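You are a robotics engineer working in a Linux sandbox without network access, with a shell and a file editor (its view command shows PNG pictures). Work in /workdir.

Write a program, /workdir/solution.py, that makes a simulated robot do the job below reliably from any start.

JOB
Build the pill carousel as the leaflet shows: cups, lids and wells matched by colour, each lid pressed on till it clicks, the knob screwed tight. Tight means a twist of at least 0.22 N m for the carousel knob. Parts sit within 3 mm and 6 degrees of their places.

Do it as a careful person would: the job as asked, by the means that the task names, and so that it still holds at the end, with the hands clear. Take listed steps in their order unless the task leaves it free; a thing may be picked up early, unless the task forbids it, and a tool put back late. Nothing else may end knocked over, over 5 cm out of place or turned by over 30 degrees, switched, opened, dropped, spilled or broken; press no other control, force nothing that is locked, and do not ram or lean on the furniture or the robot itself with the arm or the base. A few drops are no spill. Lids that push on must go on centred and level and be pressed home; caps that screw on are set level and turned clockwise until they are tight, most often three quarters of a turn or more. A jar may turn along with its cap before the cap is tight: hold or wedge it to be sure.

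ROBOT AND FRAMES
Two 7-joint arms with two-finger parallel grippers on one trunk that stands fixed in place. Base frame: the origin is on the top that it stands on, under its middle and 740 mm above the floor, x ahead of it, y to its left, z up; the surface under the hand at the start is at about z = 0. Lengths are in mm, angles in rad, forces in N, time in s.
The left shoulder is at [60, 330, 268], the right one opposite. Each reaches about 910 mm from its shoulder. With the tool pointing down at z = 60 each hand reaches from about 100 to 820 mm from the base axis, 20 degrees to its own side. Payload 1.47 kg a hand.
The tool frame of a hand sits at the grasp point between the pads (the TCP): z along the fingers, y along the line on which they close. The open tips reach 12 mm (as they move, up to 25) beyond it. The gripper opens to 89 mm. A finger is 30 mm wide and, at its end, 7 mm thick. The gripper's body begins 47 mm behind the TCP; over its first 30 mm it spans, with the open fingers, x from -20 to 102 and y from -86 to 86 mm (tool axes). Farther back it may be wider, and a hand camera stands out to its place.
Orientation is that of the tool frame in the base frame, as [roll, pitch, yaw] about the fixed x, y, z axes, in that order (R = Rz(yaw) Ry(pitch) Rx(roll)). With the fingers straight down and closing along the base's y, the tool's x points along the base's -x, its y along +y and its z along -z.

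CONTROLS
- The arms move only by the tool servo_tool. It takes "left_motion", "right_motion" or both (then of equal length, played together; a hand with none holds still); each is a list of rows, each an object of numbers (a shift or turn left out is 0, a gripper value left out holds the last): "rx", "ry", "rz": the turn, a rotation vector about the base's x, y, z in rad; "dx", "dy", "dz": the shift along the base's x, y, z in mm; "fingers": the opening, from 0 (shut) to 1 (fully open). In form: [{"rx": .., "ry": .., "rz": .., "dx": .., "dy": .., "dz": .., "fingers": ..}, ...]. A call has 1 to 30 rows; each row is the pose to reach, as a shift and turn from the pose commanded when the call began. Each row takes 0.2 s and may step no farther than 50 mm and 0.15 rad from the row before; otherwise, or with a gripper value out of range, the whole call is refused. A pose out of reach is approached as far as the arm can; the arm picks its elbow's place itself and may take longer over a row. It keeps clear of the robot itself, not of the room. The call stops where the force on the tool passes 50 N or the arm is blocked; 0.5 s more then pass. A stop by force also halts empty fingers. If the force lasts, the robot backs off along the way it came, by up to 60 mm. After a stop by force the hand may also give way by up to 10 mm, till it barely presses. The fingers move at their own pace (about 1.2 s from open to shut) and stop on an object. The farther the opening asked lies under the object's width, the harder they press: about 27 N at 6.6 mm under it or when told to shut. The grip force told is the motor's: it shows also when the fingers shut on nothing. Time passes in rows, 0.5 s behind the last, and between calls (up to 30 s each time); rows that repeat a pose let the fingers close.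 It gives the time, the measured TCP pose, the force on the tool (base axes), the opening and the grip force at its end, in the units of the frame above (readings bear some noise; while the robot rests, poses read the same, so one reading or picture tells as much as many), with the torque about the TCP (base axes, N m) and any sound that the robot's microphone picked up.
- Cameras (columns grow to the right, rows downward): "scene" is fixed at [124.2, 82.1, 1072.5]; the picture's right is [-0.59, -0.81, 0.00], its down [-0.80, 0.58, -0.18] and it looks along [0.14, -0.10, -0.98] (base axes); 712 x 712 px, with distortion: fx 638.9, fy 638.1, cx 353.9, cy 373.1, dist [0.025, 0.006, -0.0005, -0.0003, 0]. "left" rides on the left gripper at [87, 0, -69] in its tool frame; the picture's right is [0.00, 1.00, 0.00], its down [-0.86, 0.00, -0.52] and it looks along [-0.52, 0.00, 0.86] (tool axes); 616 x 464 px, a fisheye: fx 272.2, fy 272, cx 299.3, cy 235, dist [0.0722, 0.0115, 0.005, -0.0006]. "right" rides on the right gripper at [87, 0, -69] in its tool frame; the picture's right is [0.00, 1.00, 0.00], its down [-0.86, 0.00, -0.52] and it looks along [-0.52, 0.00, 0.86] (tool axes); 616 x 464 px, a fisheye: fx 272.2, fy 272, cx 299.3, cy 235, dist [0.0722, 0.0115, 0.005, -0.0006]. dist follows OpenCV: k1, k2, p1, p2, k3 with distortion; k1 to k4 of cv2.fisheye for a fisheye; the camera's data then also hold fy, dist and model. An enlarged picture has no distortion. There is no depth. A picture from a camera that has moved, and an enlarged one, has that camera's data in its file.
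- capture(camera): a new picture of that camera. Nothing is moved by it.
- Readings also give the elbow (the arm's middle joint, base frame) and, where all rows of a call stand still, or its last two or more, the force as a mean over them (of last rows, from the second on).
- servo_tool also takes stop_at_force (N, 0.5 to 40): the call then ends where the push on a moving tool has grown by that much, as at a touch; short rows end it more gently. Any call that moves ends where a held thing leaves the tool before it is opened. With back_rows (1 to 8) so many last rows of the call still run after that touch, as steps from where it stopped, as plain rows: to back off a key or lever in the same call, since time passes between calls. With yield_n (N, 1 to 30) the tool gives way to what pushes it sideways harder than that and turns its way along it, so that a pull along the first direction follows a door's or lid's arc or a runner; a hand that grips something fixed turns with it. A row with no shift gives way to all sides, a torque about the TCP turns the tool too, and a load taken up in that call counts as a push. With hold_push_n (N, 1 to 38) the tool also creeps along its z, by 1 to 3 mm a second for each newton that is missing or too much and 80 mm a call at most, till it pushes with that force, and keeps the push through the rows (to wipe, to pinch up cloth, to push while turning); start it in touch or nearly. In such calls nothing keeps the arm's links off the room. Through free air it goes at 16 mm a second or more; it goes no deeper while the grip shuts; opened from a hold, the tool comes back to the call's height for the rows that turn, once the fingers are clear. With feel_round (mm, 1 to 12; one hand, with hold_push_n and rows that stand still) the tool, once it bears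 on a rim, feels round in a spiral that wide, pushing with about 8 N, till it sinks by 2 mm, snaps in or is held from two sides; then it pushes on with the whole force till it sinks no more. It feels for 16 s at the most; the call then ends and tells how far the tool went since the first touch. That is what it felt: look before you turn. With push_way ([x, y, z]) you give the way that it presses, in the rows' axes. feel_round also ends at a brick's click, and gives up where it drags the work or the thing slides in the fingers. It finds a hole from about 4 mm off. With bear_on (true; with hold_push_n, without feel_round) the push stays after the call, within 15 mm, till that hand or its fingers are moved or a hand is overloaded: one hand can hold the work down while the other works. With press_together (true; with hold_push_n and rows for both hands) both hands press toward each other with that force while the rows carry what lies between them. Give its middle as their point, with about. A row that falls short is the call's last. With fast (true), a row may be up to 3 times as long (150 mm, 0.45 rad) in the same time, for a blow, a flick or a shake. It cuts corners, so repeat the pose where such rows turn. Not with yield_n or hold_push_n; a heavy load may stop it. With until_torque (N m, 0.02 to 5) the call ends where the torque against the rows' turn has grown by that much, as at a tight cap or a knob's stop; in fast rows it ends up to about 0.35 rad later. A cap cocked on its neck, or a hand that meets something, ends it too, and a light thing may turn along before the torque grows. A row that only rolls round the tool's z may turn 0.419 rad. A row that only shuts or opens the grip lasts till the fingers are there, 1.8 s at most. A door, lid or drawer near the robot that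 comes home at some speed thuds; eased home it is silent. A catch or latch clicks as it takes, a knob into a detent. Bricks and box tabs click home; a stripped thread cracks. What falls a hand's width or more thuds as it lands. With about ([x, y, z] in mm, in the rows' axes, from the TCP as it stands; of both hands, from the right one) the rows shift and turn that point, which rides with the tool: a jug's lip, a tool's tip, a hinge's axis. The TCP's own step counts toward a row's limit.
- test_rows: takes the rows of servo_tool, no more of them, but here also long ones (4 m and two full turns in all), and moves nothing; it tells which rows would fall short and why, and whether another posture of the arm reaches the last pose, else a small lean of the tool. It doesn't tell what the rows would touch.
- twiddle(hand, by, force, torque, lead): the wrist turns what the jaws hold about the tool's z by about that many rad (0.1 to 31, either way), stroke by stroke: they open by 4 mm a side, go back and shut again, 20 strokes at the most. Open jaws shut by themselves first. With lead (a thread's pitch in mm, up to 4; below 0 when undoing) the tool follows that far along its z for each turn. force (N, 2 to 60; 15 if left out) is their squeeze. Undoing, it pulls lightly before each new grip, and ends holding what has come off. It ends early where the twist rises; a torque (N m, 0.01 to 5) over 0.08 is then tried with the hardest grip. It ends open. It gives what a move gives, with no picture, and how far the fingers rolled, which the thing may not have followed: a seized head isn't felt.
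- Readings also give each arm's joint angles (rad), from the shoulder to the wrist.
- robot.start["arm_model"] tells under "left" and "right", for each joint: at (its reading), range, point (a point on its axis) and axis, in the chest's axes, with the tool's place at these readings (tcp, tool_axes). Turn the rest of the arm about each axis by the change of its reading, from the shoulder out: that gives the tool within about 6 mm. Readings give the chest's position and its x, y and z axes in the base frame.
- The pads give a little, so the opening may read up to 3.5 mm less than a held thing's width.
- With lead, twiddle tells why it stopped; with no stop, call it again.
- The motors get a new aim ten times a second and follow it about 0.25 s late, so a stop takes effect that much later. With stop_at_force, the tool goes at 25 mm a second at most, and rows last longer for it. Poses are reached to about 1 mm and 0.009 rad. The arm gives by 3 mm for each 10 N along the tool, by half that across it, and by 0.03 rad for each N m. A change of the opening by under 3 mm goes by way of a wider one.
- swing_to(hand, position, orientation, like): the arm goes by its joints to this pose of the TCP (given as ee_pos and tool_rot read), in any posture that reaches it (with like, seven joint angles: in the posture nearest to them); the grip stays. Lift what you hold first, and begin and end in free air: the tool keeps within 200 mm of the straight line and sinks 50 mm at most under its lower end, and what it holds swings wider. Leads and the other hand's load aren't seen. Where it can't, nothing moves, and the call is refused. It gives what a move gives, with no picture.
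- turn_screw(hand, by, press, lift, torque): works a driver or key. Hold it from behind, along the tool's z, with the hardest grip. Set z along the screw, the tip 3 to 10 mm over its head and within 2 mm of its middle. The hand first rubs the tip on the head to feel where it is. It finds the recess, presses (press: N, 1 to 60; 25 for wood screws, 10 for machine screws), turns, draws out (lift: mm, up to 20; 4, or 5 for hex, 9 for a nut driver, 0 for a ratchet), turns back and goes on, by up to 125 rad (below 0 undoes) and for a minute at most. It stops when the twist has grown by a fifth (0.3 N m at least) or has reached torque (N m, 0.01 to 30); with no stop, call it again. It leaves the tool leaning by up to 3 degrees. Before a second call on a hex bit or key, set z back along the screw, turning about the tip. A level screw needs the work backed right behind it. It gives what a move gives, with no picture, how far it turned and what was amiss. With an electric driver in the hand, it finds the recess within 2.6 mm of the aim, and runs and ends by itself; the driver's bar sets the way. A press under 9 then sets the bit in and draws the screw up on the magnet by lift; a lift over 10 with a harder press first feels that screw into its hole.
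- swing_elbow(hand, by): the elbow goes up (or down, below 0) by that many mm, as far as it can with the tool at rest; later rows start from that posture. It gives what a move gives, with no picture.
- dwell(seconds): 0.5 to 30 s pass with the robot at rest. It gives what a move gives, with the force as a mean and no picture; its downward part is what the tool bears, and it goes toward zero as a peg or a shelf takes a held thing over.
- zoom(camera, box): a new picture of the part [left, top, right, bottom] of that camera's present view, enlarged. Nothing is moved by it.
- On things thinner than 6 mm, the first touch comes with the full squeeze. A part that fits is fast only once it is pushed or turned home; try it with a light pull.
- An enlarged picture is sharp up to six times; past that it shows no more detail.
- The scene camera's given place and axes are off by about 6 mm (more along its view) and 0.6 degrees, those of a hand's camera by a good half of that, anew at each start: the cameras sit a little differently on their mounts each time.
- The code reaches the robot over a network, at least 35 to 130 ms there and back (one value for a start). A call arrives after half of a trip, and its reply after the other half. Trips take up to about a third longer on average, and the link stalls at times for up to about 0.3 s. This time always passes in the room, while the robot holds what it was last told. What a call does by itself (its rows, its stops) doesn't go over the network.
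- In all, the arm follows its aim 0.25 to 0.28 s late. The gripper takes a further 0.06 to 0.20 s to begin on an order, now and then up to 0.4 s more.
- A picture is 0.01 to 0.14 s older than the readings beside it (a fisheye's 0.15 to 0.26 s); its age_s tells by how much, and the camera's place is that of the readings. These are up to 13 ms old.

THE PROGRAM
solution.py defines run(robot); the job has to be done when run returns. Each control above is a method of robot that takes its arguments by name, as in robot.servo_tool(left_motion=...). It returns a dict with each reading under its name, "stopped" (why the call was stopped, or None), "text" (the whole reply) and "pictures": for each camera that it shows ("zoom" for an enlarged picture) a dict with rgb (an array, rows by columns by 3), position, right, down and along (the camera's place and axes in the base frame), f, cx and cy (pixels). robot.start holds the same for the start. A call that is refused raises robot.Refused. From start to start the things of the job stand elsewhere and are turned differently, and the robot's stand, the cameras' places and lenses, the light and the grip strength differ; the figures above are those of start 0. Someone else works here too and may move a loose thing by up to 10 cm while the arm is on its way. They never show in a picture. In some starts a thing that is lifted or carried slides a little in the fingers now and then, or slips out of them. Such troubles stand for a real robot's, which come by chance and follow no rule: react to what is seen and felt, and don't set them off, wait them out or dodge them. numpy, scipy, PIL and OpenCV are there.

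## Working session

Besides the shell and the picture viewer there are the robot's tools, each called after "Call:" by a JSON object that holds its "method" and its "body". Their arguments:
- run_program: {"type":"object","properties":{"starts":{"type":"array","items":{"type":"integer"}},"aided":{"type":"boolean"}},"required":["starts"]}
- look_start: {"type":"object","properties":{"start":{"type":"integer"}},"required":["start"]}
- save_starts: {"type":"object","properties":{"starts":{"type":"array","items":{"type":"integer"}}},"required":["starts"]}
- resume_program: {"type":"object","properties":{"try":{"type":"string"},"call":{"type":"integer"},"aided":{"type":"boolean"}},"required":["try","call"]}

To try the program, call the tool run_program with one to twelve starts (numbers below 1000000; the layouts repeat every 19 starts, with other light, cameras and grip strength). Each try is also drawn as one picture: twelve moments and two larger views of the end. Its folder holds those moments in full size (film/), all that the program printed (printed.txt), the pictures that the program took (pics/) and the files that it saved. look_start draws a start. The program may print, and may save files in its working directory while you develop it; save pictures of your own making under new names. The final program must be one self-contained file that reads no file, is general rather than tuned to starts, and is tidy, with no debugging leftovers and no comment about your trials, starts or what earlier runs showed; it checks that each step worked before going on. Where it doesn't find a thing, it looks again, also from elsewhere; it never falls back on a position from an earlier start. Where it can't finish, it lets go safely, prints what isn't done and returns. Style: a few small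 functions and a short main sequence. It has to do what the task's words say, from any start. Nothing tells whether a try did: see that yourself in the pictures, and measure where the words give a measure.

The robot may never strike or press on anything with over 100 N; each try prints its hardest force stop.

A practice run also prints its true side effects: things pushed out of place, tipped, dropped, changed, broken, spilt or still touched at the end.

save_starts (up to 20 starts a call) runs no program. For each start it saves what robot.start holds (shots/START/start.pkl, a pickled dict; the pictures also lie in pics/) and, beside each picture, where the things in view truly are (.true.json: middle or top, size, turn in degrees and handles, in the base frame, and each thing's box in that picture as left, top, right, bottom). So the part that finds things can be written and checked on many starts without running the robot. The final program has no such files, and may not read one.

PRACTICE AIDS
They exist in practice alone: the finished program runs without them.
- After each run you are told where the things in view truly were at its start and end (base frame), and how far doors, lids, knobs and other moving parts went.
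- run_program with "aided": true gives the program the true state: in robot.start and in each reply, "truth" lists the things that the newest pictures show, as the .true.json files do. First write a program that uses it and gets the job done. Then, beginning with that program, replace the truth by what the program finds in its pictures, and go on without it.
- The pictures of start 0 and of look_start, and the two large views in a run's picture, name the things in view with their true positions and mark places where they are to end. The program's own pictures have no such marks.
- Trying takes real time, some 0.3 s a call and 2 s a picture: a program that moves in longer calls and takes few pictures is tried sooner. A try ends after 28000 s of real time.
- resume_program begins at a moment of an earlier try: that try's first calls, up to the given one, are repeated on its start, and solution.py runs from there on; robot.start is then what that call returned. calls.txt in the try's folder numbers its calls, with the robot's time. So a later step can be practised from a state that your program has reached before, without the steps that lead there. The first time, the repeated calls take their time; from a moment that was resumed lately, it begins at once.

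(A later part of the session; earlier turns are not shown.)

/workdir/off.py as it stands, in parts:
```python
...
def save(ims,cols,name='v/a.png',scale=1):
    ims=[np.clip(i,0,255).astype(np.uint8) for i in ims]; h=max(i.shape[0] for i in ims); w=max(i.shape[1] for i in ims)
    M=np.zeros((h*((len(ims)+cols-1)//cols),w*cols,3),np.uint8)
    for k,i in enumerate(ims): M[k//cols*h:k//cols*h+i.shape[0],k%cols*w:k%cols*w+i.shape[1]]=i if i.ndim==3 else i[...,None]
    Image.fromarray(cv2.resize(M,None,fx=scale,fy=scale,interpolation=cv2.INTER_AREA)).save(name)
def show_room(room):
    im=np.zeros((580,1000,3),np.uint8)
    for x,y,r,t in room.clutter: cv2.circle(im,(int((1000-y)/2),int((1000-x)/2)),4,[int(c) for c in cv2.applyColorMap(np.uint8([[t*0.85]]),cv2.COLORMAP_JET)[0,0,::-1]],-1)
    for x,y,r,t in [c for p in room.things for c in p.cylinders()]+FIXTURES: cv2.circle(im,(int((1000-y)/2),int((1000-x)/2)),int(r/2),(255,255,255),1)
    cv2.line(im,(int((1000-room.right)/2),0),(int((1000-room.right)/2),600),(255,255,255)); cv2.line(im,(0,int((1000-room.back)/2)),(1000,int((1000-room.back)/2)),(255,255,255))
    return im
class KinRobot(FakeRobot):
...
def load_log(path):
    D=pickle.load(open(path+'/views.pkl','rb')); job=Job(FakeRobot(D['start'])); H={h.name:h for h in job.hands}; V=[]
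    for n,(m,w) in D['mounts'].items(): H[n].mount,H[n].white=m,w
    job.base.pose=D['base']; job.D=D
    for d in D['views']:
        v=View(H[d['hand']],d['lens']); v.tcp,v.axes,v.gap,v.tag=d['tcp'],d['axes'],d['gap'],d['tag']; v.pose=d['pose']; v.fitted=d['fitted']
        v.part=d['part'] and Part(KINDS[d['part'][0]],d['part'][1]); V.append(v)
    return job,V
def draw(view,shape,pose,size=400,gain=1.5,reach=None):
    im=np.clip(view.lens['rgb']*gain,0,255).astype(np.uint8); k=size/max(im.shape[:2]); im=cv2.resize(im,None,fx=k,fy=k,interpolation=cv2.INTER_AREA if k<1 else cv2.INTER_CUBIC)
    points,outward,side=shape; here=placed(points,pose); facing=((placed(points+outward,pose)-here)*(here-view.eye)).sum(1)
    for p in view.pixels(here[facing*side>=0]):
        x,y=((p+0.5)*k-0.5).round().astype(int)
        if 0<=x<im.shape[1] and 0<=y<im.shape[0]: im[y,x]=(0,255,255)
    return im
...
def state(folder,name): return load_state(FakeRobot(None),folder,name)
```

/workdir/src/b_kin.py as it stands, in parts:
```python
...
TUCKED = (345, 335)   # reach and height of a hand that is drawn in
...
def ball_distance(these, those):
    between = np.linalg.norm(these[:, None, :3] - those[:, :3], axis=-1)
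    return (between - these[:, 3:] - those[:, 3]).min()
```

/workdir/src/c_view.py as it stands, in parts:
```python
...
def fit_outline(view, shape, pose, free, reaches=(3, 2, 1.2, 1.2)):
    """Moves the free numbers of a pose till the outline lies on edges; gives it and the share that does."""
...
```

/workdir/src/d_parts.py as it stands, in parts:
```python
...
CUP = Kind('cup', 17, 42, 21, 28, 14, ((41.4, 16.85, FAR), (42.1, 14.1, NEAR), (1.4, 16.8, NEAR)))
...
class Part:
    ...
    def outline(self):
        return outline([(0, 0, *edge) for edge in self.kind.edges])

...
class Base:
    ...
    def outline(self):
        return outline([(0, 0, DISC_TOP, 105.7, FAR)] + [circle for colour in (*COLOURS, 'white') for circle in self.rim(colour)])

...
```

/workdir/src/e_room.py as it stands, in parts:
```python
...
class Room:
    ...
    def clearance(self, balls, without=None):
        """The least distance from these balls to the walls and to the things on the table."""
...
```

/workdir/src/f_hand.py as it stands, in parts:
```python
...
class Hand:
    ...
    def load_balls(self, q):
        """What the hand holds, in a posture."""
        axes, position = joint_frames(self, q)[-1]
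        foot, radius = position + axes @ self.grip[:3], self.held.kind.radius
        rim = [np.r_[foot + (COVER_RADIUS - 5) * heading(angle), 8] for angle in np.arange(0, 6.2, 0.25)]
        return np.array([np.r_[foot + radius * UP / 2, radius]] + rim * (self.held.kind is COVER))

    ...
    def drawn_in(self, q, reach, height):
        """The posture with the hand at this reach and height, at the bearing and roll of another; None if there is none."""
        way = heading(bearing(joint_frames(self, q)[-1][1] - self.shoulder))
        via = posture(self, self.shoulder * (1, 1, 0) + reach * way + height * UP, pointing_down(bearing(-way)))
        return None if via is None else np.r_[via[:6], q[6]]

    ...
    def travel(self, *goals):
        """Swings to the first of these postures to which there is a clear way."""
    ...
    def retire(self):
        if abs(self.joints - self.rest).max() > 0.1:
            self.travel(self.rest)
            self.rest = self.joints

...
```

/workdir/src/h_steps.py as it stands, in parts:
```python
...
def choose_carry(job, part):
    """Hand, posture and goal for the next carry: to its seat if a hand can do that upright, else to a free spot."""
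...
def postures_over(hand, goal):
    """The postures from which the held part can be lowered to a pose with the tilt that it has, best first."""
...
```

View /workdir/v/a.png

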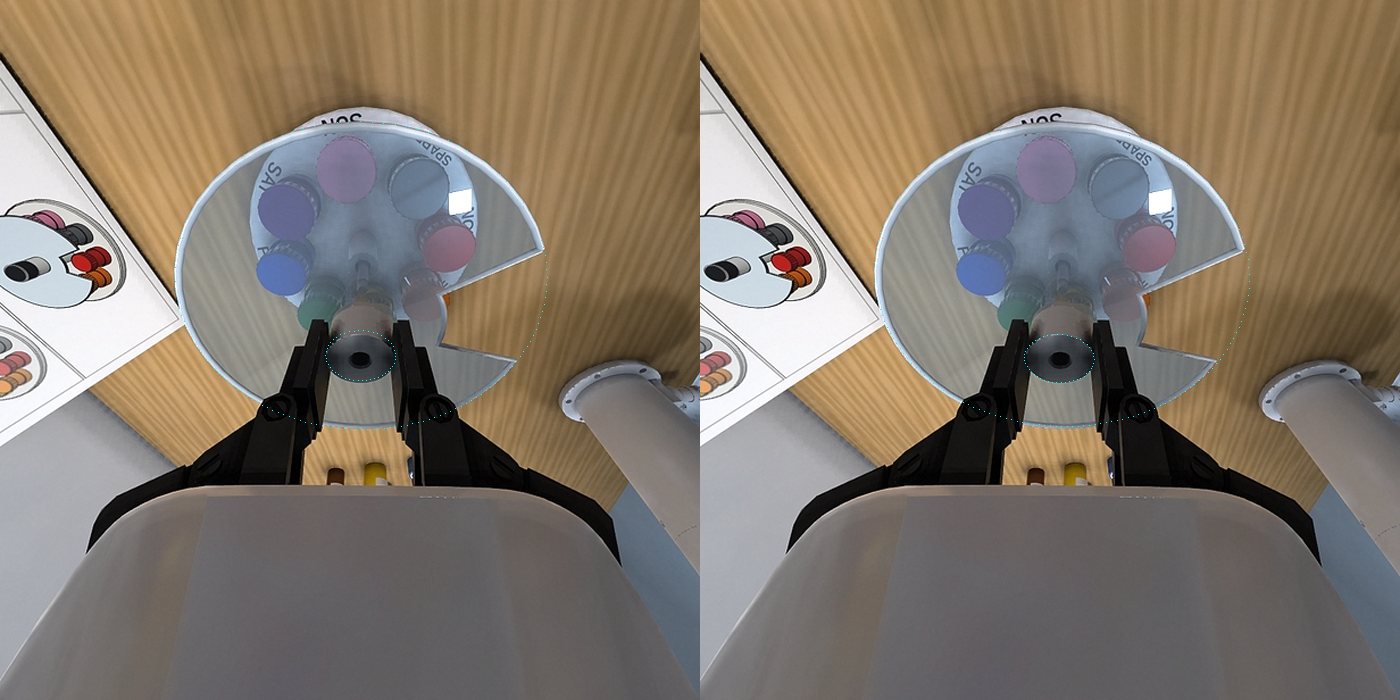

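```bash
cd /workdir; export OMP_NUM_THREADS=1; cat > t9.py <<'E'
from off import *
import collections,sys
S=collections.defaultdict(list)
for s in range(19,31):
    job,V=load_log(f'runs/029_start{s}')
    for v in V:
        if v.tag=='held':
            pose,share=fit_outline(v,v.part.outline(),v.pose,[0,1])
            d=(pose-v.pose)[:3]@v.axes
            S[v.part.kind.name].append(np.r_[share,d[:2]])
            if share<0.55 or np.linalg.norm(d)>1.5: print(s,v.part,round(share,2),d)
for k,r in S.items(): print(k,len(r),np.percentile(r,[0,5,50,95,100],axis=0).T)
E
python t9.py; for s in 19 26 29; do echo == $s; grep -B3 "no clear" runs/029_start$s/printed.txt | cut -c1-170 | grep -E "take|AGAIN|state"; done; grep -h take runs/029_start*/printed.txt | sed -E 's/.*take the (\w+ \w+).*\((0\.[0-9]+|1\.0), ([0-9.]+)\).*/\2 \3 \1/' | sort -n | head -12;  grep -h "seated" runs/029_start*/printed.txt | sort -k2 -n | head -5; grep -h "notch" runs/029_start*/printed.txt | tr '\n' ' '; grep -c felt runs/029_start*/printed.txt | tr '\n' ' '
```

```text
19 the pink cup 0.38 [ 1.33  1.01 -0.  ]
20 the orange cup 0.49 [-0.91  0.31 -0.  ]
20 the white cover 0.52 [ 0.29 -0.35  0.  ]
22 the white cover 0.76 [ 1.52 -0.15  0.01]
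24 the grey cup 0.64 [-1.92 -0.34  0.01]
24 the pink cup 0.5 [1.69 0.76 0.  ]
24 the pink cup 0.42 [1.97 0.73 0.01]
24 the purple lid 0.28 [-0.   -2.29  0.01]
25 the white cover 0.45 [ 0.81 -0.34 -0.  ]
26 the pink cup 0.45 [ 1.46  1.31 -0.  ]
26 the pink cup 0.46 [ 1.82  0.93 -0.  ]
26 the white cover 0.43 [ 0.7  -0.15  0.  ]
29 the yellow cup 0.41 [-0.71  0.29  0.  ]
29 the pink cup 0.47 [1.33 0.56 0.  ]
30 the white cover 0.23 [0.58 0.62 0.  ]
cup 95 [[ 0.38  0.46  0.89  0.98  1.  ]
 [-1.92 -0.59  0.02  1.33  1.97]
 [-0.45 -0.3   0.05  0.61  1.31]]
lid 89 [[ 0.28  0.74  0.81  0.9   0.95]
 [-1.47 -0.25  0.16  0.56  0.71]
 [-2.29 -0.17  0.18  0.55  0.66]]
sleeve 11 [[ 0.7   0.75  0.93  1.    1.  ]
 [-0.28 -0.27 -0.04  0.4   0.45]
 [-0.15 -0.05  0.12  0.43  0.52]]
cover 11 [[ 0.23  0.33  0.63  0.77  0.77]
 [ 0.29  0.42  0.72  1.25  1.52]
 [-0.35 -0.34 -0.15  0.35  0.62]]
knob 10 [[ 0.68  0.68  0.82  0.9   0.9 ]
 [-0.88 -0.73 -0.27  0.3   0.43]
 [-0.41 -0.28  0.05  0.49  0.6 ]]
== 19
-- call 257 state 10
444 take the orange lid left [ 258.58 -318.76    0.      0.  ] (0.9, 0.24) tilt -0.00 gap 40.3 grip [ 0.33 -0.   26.7 ] across 0.4 
AGAIN the left arm has no clear way
== 26
-- call 103 state 3
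AGAIN the left arm has no clear way
AGAIN the left arm has no clear way
AGAIN the left arm has no clear way
AGAIN the left arm has no clear way
AGAIN the left arm has no clear way
AGAIN the left arm has no clear way
== 29
-- call 390 state 18
AGAIN the right arm has no clear way
AGAIN the right arm has no clear way
AGAIN the right arm has no clear way
0.65 0.17 white cover
0.65 0.18 white cover
0.65 0.27 grey lid
0.67 0.04 black knob
0.68 0.07 green lid
0.7 0.47 green lid
0.71 0.07 grey cup
0.72 0.08 black knob
0.73 0.07 black knob
0.73 0.1 black knob
0.73 0.22 black knob
0.73 0.28 white cover
     seated 0.48 
     seated 0.50 
     seated 0.56 
     seated 0.62 
     seated 0.65 
     seated 0.81 notch 0.2      seated 0.85 notch 1.6      seated 0.77 notch 0.2      seated 0.73 notch 0.3      seated 0.83 notch 0.4      seated 0.83 notch 0.3      seated 0.81 notch 0.5      seated 0.85 notch -0.0      seated 0.83 notch 0.2      seated 0.75 notch -0.1 runs/029_start19/printed.txt:1 runs/029_start20/printed.txt:1 runs/029_start21/printed.txt:2 runs/029_start22/printed.txt:1 runs/029_start23/printed.txt:1 runs/029_start24/printed.txt:2 runs/029_start25/printed.txt:1 runs/029_start26/printed.txt:0 runs/029_start27/printed.txt:0 runs/029_start28/printed.txt:1 runs/029_start29/printed.txt:1 runs/029_start30/printed.txt:0 
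```

```bash
cd /workdir; export OMP_NUM_THREADS=1; cat > t9.py <<'E'
from off import *
import collections,sys
S=collections.defaultdict(list); ims=[]
for s in range(19,31):
    job,V=load_log(f'runs/029_start{s}')
    for v in V:
        if v.tag=='held':
            pose,share=fit_outline(v,v.part.outline(),v.pose,[0,1],(1.5,1.2,1.2))
            d=(pose-v.pose)[:3]@v.axes
            S[v.part.kind.name].append(np.r_[share,d[:2]])
            if share<0.6 or np.linalg.norm(d)>1.2:
                print(s,v.part,round(share,2),d)
                if v.part.kind is CUP: ims.append(draw(v,v.part.outline(),pose,600,2))
for k,r in S.items(): print(k,len(r),np.percentile(r,[0,5,50,95,100],axis=0).T)
save(ims[:6],3)
E
python t9.py
```

```text
20 the orange cup 0.53 [-0.95  0.31 -0.  ]
20 the white cover 0.52 [ 0.33 -0.42  0.  ]
22 the white cover 0.74 [ 1.52 -0.16  0.01]
24 the grey cup 0.72 [-1.92 -0.37  0.01]
24 the purple lid 0.33 [ 0.27  1.63 -0.01]
24 the white cover 0.59 [ 0.59 -0.08  0.  ]
25 the white cover 0.48 [ 0.77 -0.25 -0.  ]
26 the white cover 0.44 [ 0.69 -0.2   0.  ]
29 the yellow cup 0.46 [-0.7  0.3  0. ]
29 the pink cup 0.46 [1.36 0.55 0.  ]
30 the blue lid 0.6 [-1.46  0.16 -0.  ]
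30 the white cover 0.28 [ 0.77 -0.41  0.  ]
cup 95 [[ 0.46  0.63  0.89  0.98  1.  ]
 [-1.92 -0.59  0.02  0.46  1.36]
 [-0.45 -0.3   0.04  0.3   0.55]]
lid 89 [[ 0.33  0.73  0.81  0.89  0.93]
 [-1.46 -0.25  0.17  0.56  0.72]
 [-0.49 -0.15  0.18  0.56  1.63]]
sleeve 11 [[ 0.7   0.75  0.93  1.    1.  ]
 [-0.28 -0.28 -0.04  0.43  0.51]
 [-0.11 -0.03  0.12  0.43  0.52]]
cover 11 [[ 0.28  0.36  0.62  0.76  0.77]
 [ 0.33  0.44  0.77  1.25  1.52]
 [-0.42 -0.42 -0.2   0.08  0.08]]
knob 10 [[ 0.74  0.75  0.8   0.89  0.9 ]
 [-0.85 -0.72 -0.31  0.29  0.44]
 [-0.4  -0.3   0.07  0.5   0.59]]
```

View /workdir/v/a.png

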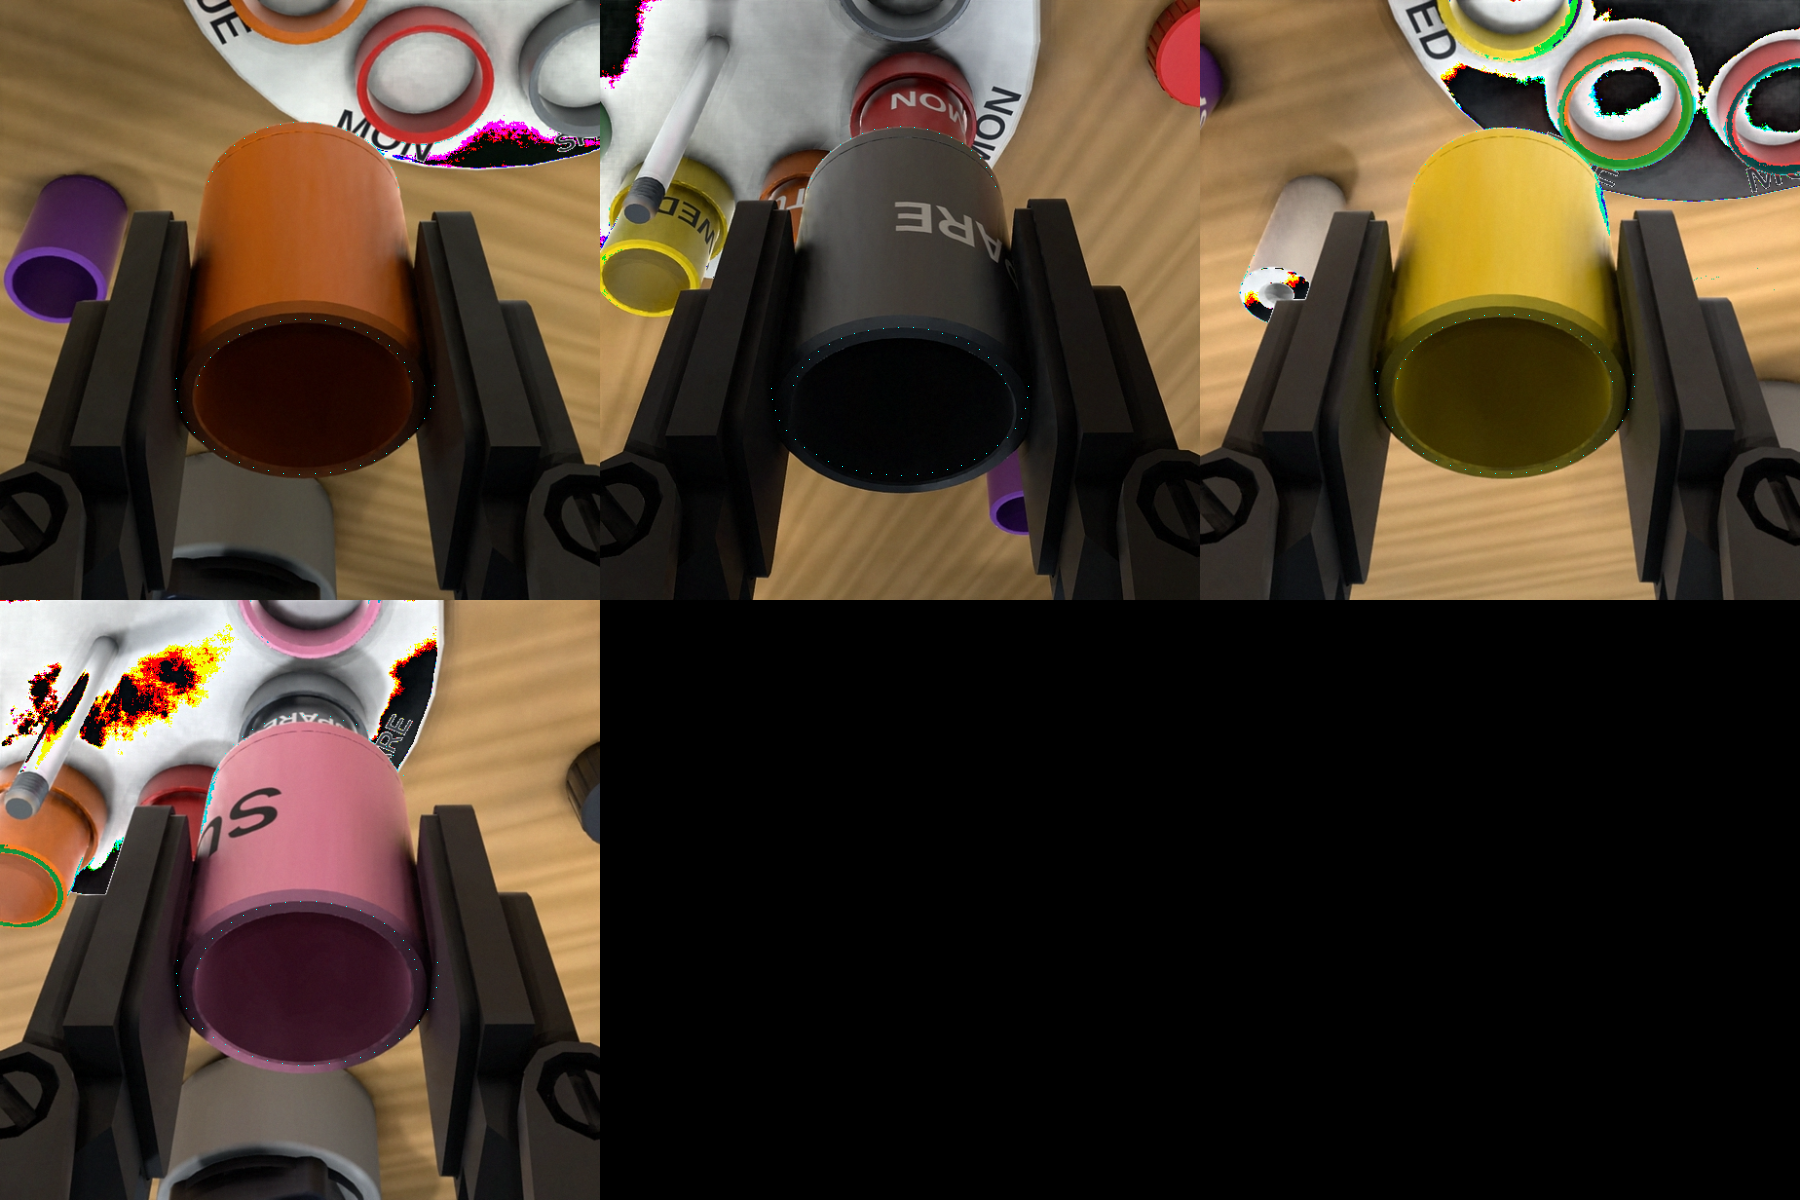

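```bash
cd /workdir; export OMP_NUM_THREADS=1; cat > t7.py <<'E'
from off import *
import sys
def diag(hand,a,b):
    r=[]
    for q in np.linspace(a,b,16):
        balls=hand.balls(q); balls[:33,3]+=8
        r.append([hand.job.room.clearance(balls[6:]),ball_distance(balls[27:],balls[:12])+8,ball_distance(balls,hand.other.balls(hand.other.rest))-5,hand.job.room.clearance(hand.load_balls(q)) if hand.held else 99])
    print('   ',np.min(r,0),np.argmin(r,0))
ims=[]
for folder,n,carry in ('029_start26',3,0),('029_start29',18,0),('029_start19',10,1):
    job=state(folder,n); job.robot=KinRobot(job.robot.start); job.robot.r=dict(job.reply,text='',stopped=None); job.reply=job.robot.r
    part=job.loose[0]
    hand,goal,spot=choose_carry(job,part); print(folder,part,part.pose[:2],hand.name,goal,spot[:3],'rest',hand.other.rest)
    if carry:
        hand.travel(goal); part.pose=None; hand.held,hand.grip=part,np.r_[0,0,26.4,0]; job.robot.r[hand.name+'_finger_gap']=40.; job.reply=job.robot.r
        P=postures_over(hand,spot); print(len(P)); goal=P[0]
    else: hand.other.retire()
    start=hand.joints; out,back=hand.drawn_in(start,*TUCKED),hand.drawn_in(goal,*TUCKED); print(start,goal,out,back,sep='\n')
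    for a,b in ((start,goal),(start,out),(out,goal),(out,back),(back,goal),(start,back)):
        if a is not None and b is not None: diag(hand,a,b)
    ims.append(show_room(job.room))
save(ims,2)
E
python t7.py | grep -v swing_to
```

```text
029_start26 the red cup [ -8. 216.] left [ 2.02 -0.78  0.15  2.81  0.03  1.56 -0.17] [330. 291.   0.] rest [-0.36 -0.45 -0.04  2.16 -0.01  1.43  0.01]
[ 1.05 -0.4   0.08  2.59  0.04  0.95  1.46]
[ 2.02 -0.78  0.15  2.81  0.03  1.56 -0.17]
[ 1.13 -0.45 -0.    2.17 -0.    1.43  1.46]
[ 2.11 -0.45  0.    2.17  0.    1.43 -0.17]
    [-42.53  59.85 161.64  99.  ] [ 9 15  2  0]
    [ 61.32 190.86 173.61  99.  ] [0 0 6 0]
    [-50.88  59.85 150.74  99.  ] [ 9 15  3  0]
    [-89.59 245.53  81.04  99.  ] [10  0  9  0]
    [-59.05  59.85 202.43  99.  ] [ 0 15  0  0]
    [-87.74 190.86  67.94  99.  ] [13  0  8  0]
029_start29 the black knob [ 150. -184.] right [ 2.45 -1.53 -0.81  2.8  -0.8   2.01  0.12] [ 330. -284.    0.] rest [-0.69 -0.46 -0.01  2.17 -0.    1.42  0.01]
[-0.5  -0.45  0.    2.17  0.01  1.43 -0.01]
[ 2.45 -1.53 -0.81  2.8  -0.8   2.01  0.12]
[-0.5  -0.45 -0.    2.17 -0.    1.43 -0.01]
[ 1.03 -0.45 -0.    2.17 -0.    1.43  0.12]
    [-84.44  58.5  272.78  99.  ] [10 15 15  0]
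    [ 14.43 267.33 377.69  99.  ] [ 0 15 15  0]
    [-84.37  58.5  272.78  99.  ] [10 15 15  0]
    [ 15.51 267.33 206.76  99.  ] [ 0  0 15  0]
    [-31.13  58.5  206.76  99.  ] [10 15  0  0]
    [ 14.43 267.68 206.76  99.  ] [ 0  3 15  0]
029_start19 the orange lid [ 260. -316.] left [ 0.75  1.22  1.43  0.93 -1.21  1.67 -0.07] [299.14 -20.78  46.  ] rest [-0.55 -0.45 -0.05  2.17 -0.01  1.43  0.02]
10
[ 0.75  1.22  1.43  0.93 -1.21  1.67 -0.07]
[ 0.97 -0.08  0.    2.3   0.    0.93  1.46]
[ 1.27 -0.45 -0.    2.17 -0.    1.43 -0.07]
[ 0.97 -0.45 -0.    2.17 -0.    1.43  1.46]
    [ 56.56 256.34 -54.01  57.65] [14 15  6 14]
    [ -0.15 267.32 -83.   134.68] [ 9 15  5  0]
    [ 51.72 256.34 126.06  65.84] [ 0 15  0 15]
    [ 51.72 246.63 126.06 194.19] [ 0 15  0  0]
    [ 62.66 246.63 180.4   65.84] [15  0 15 15]
    [ 55.39 246.63 -44.53 134.68] [ 9 15  5  0]
```

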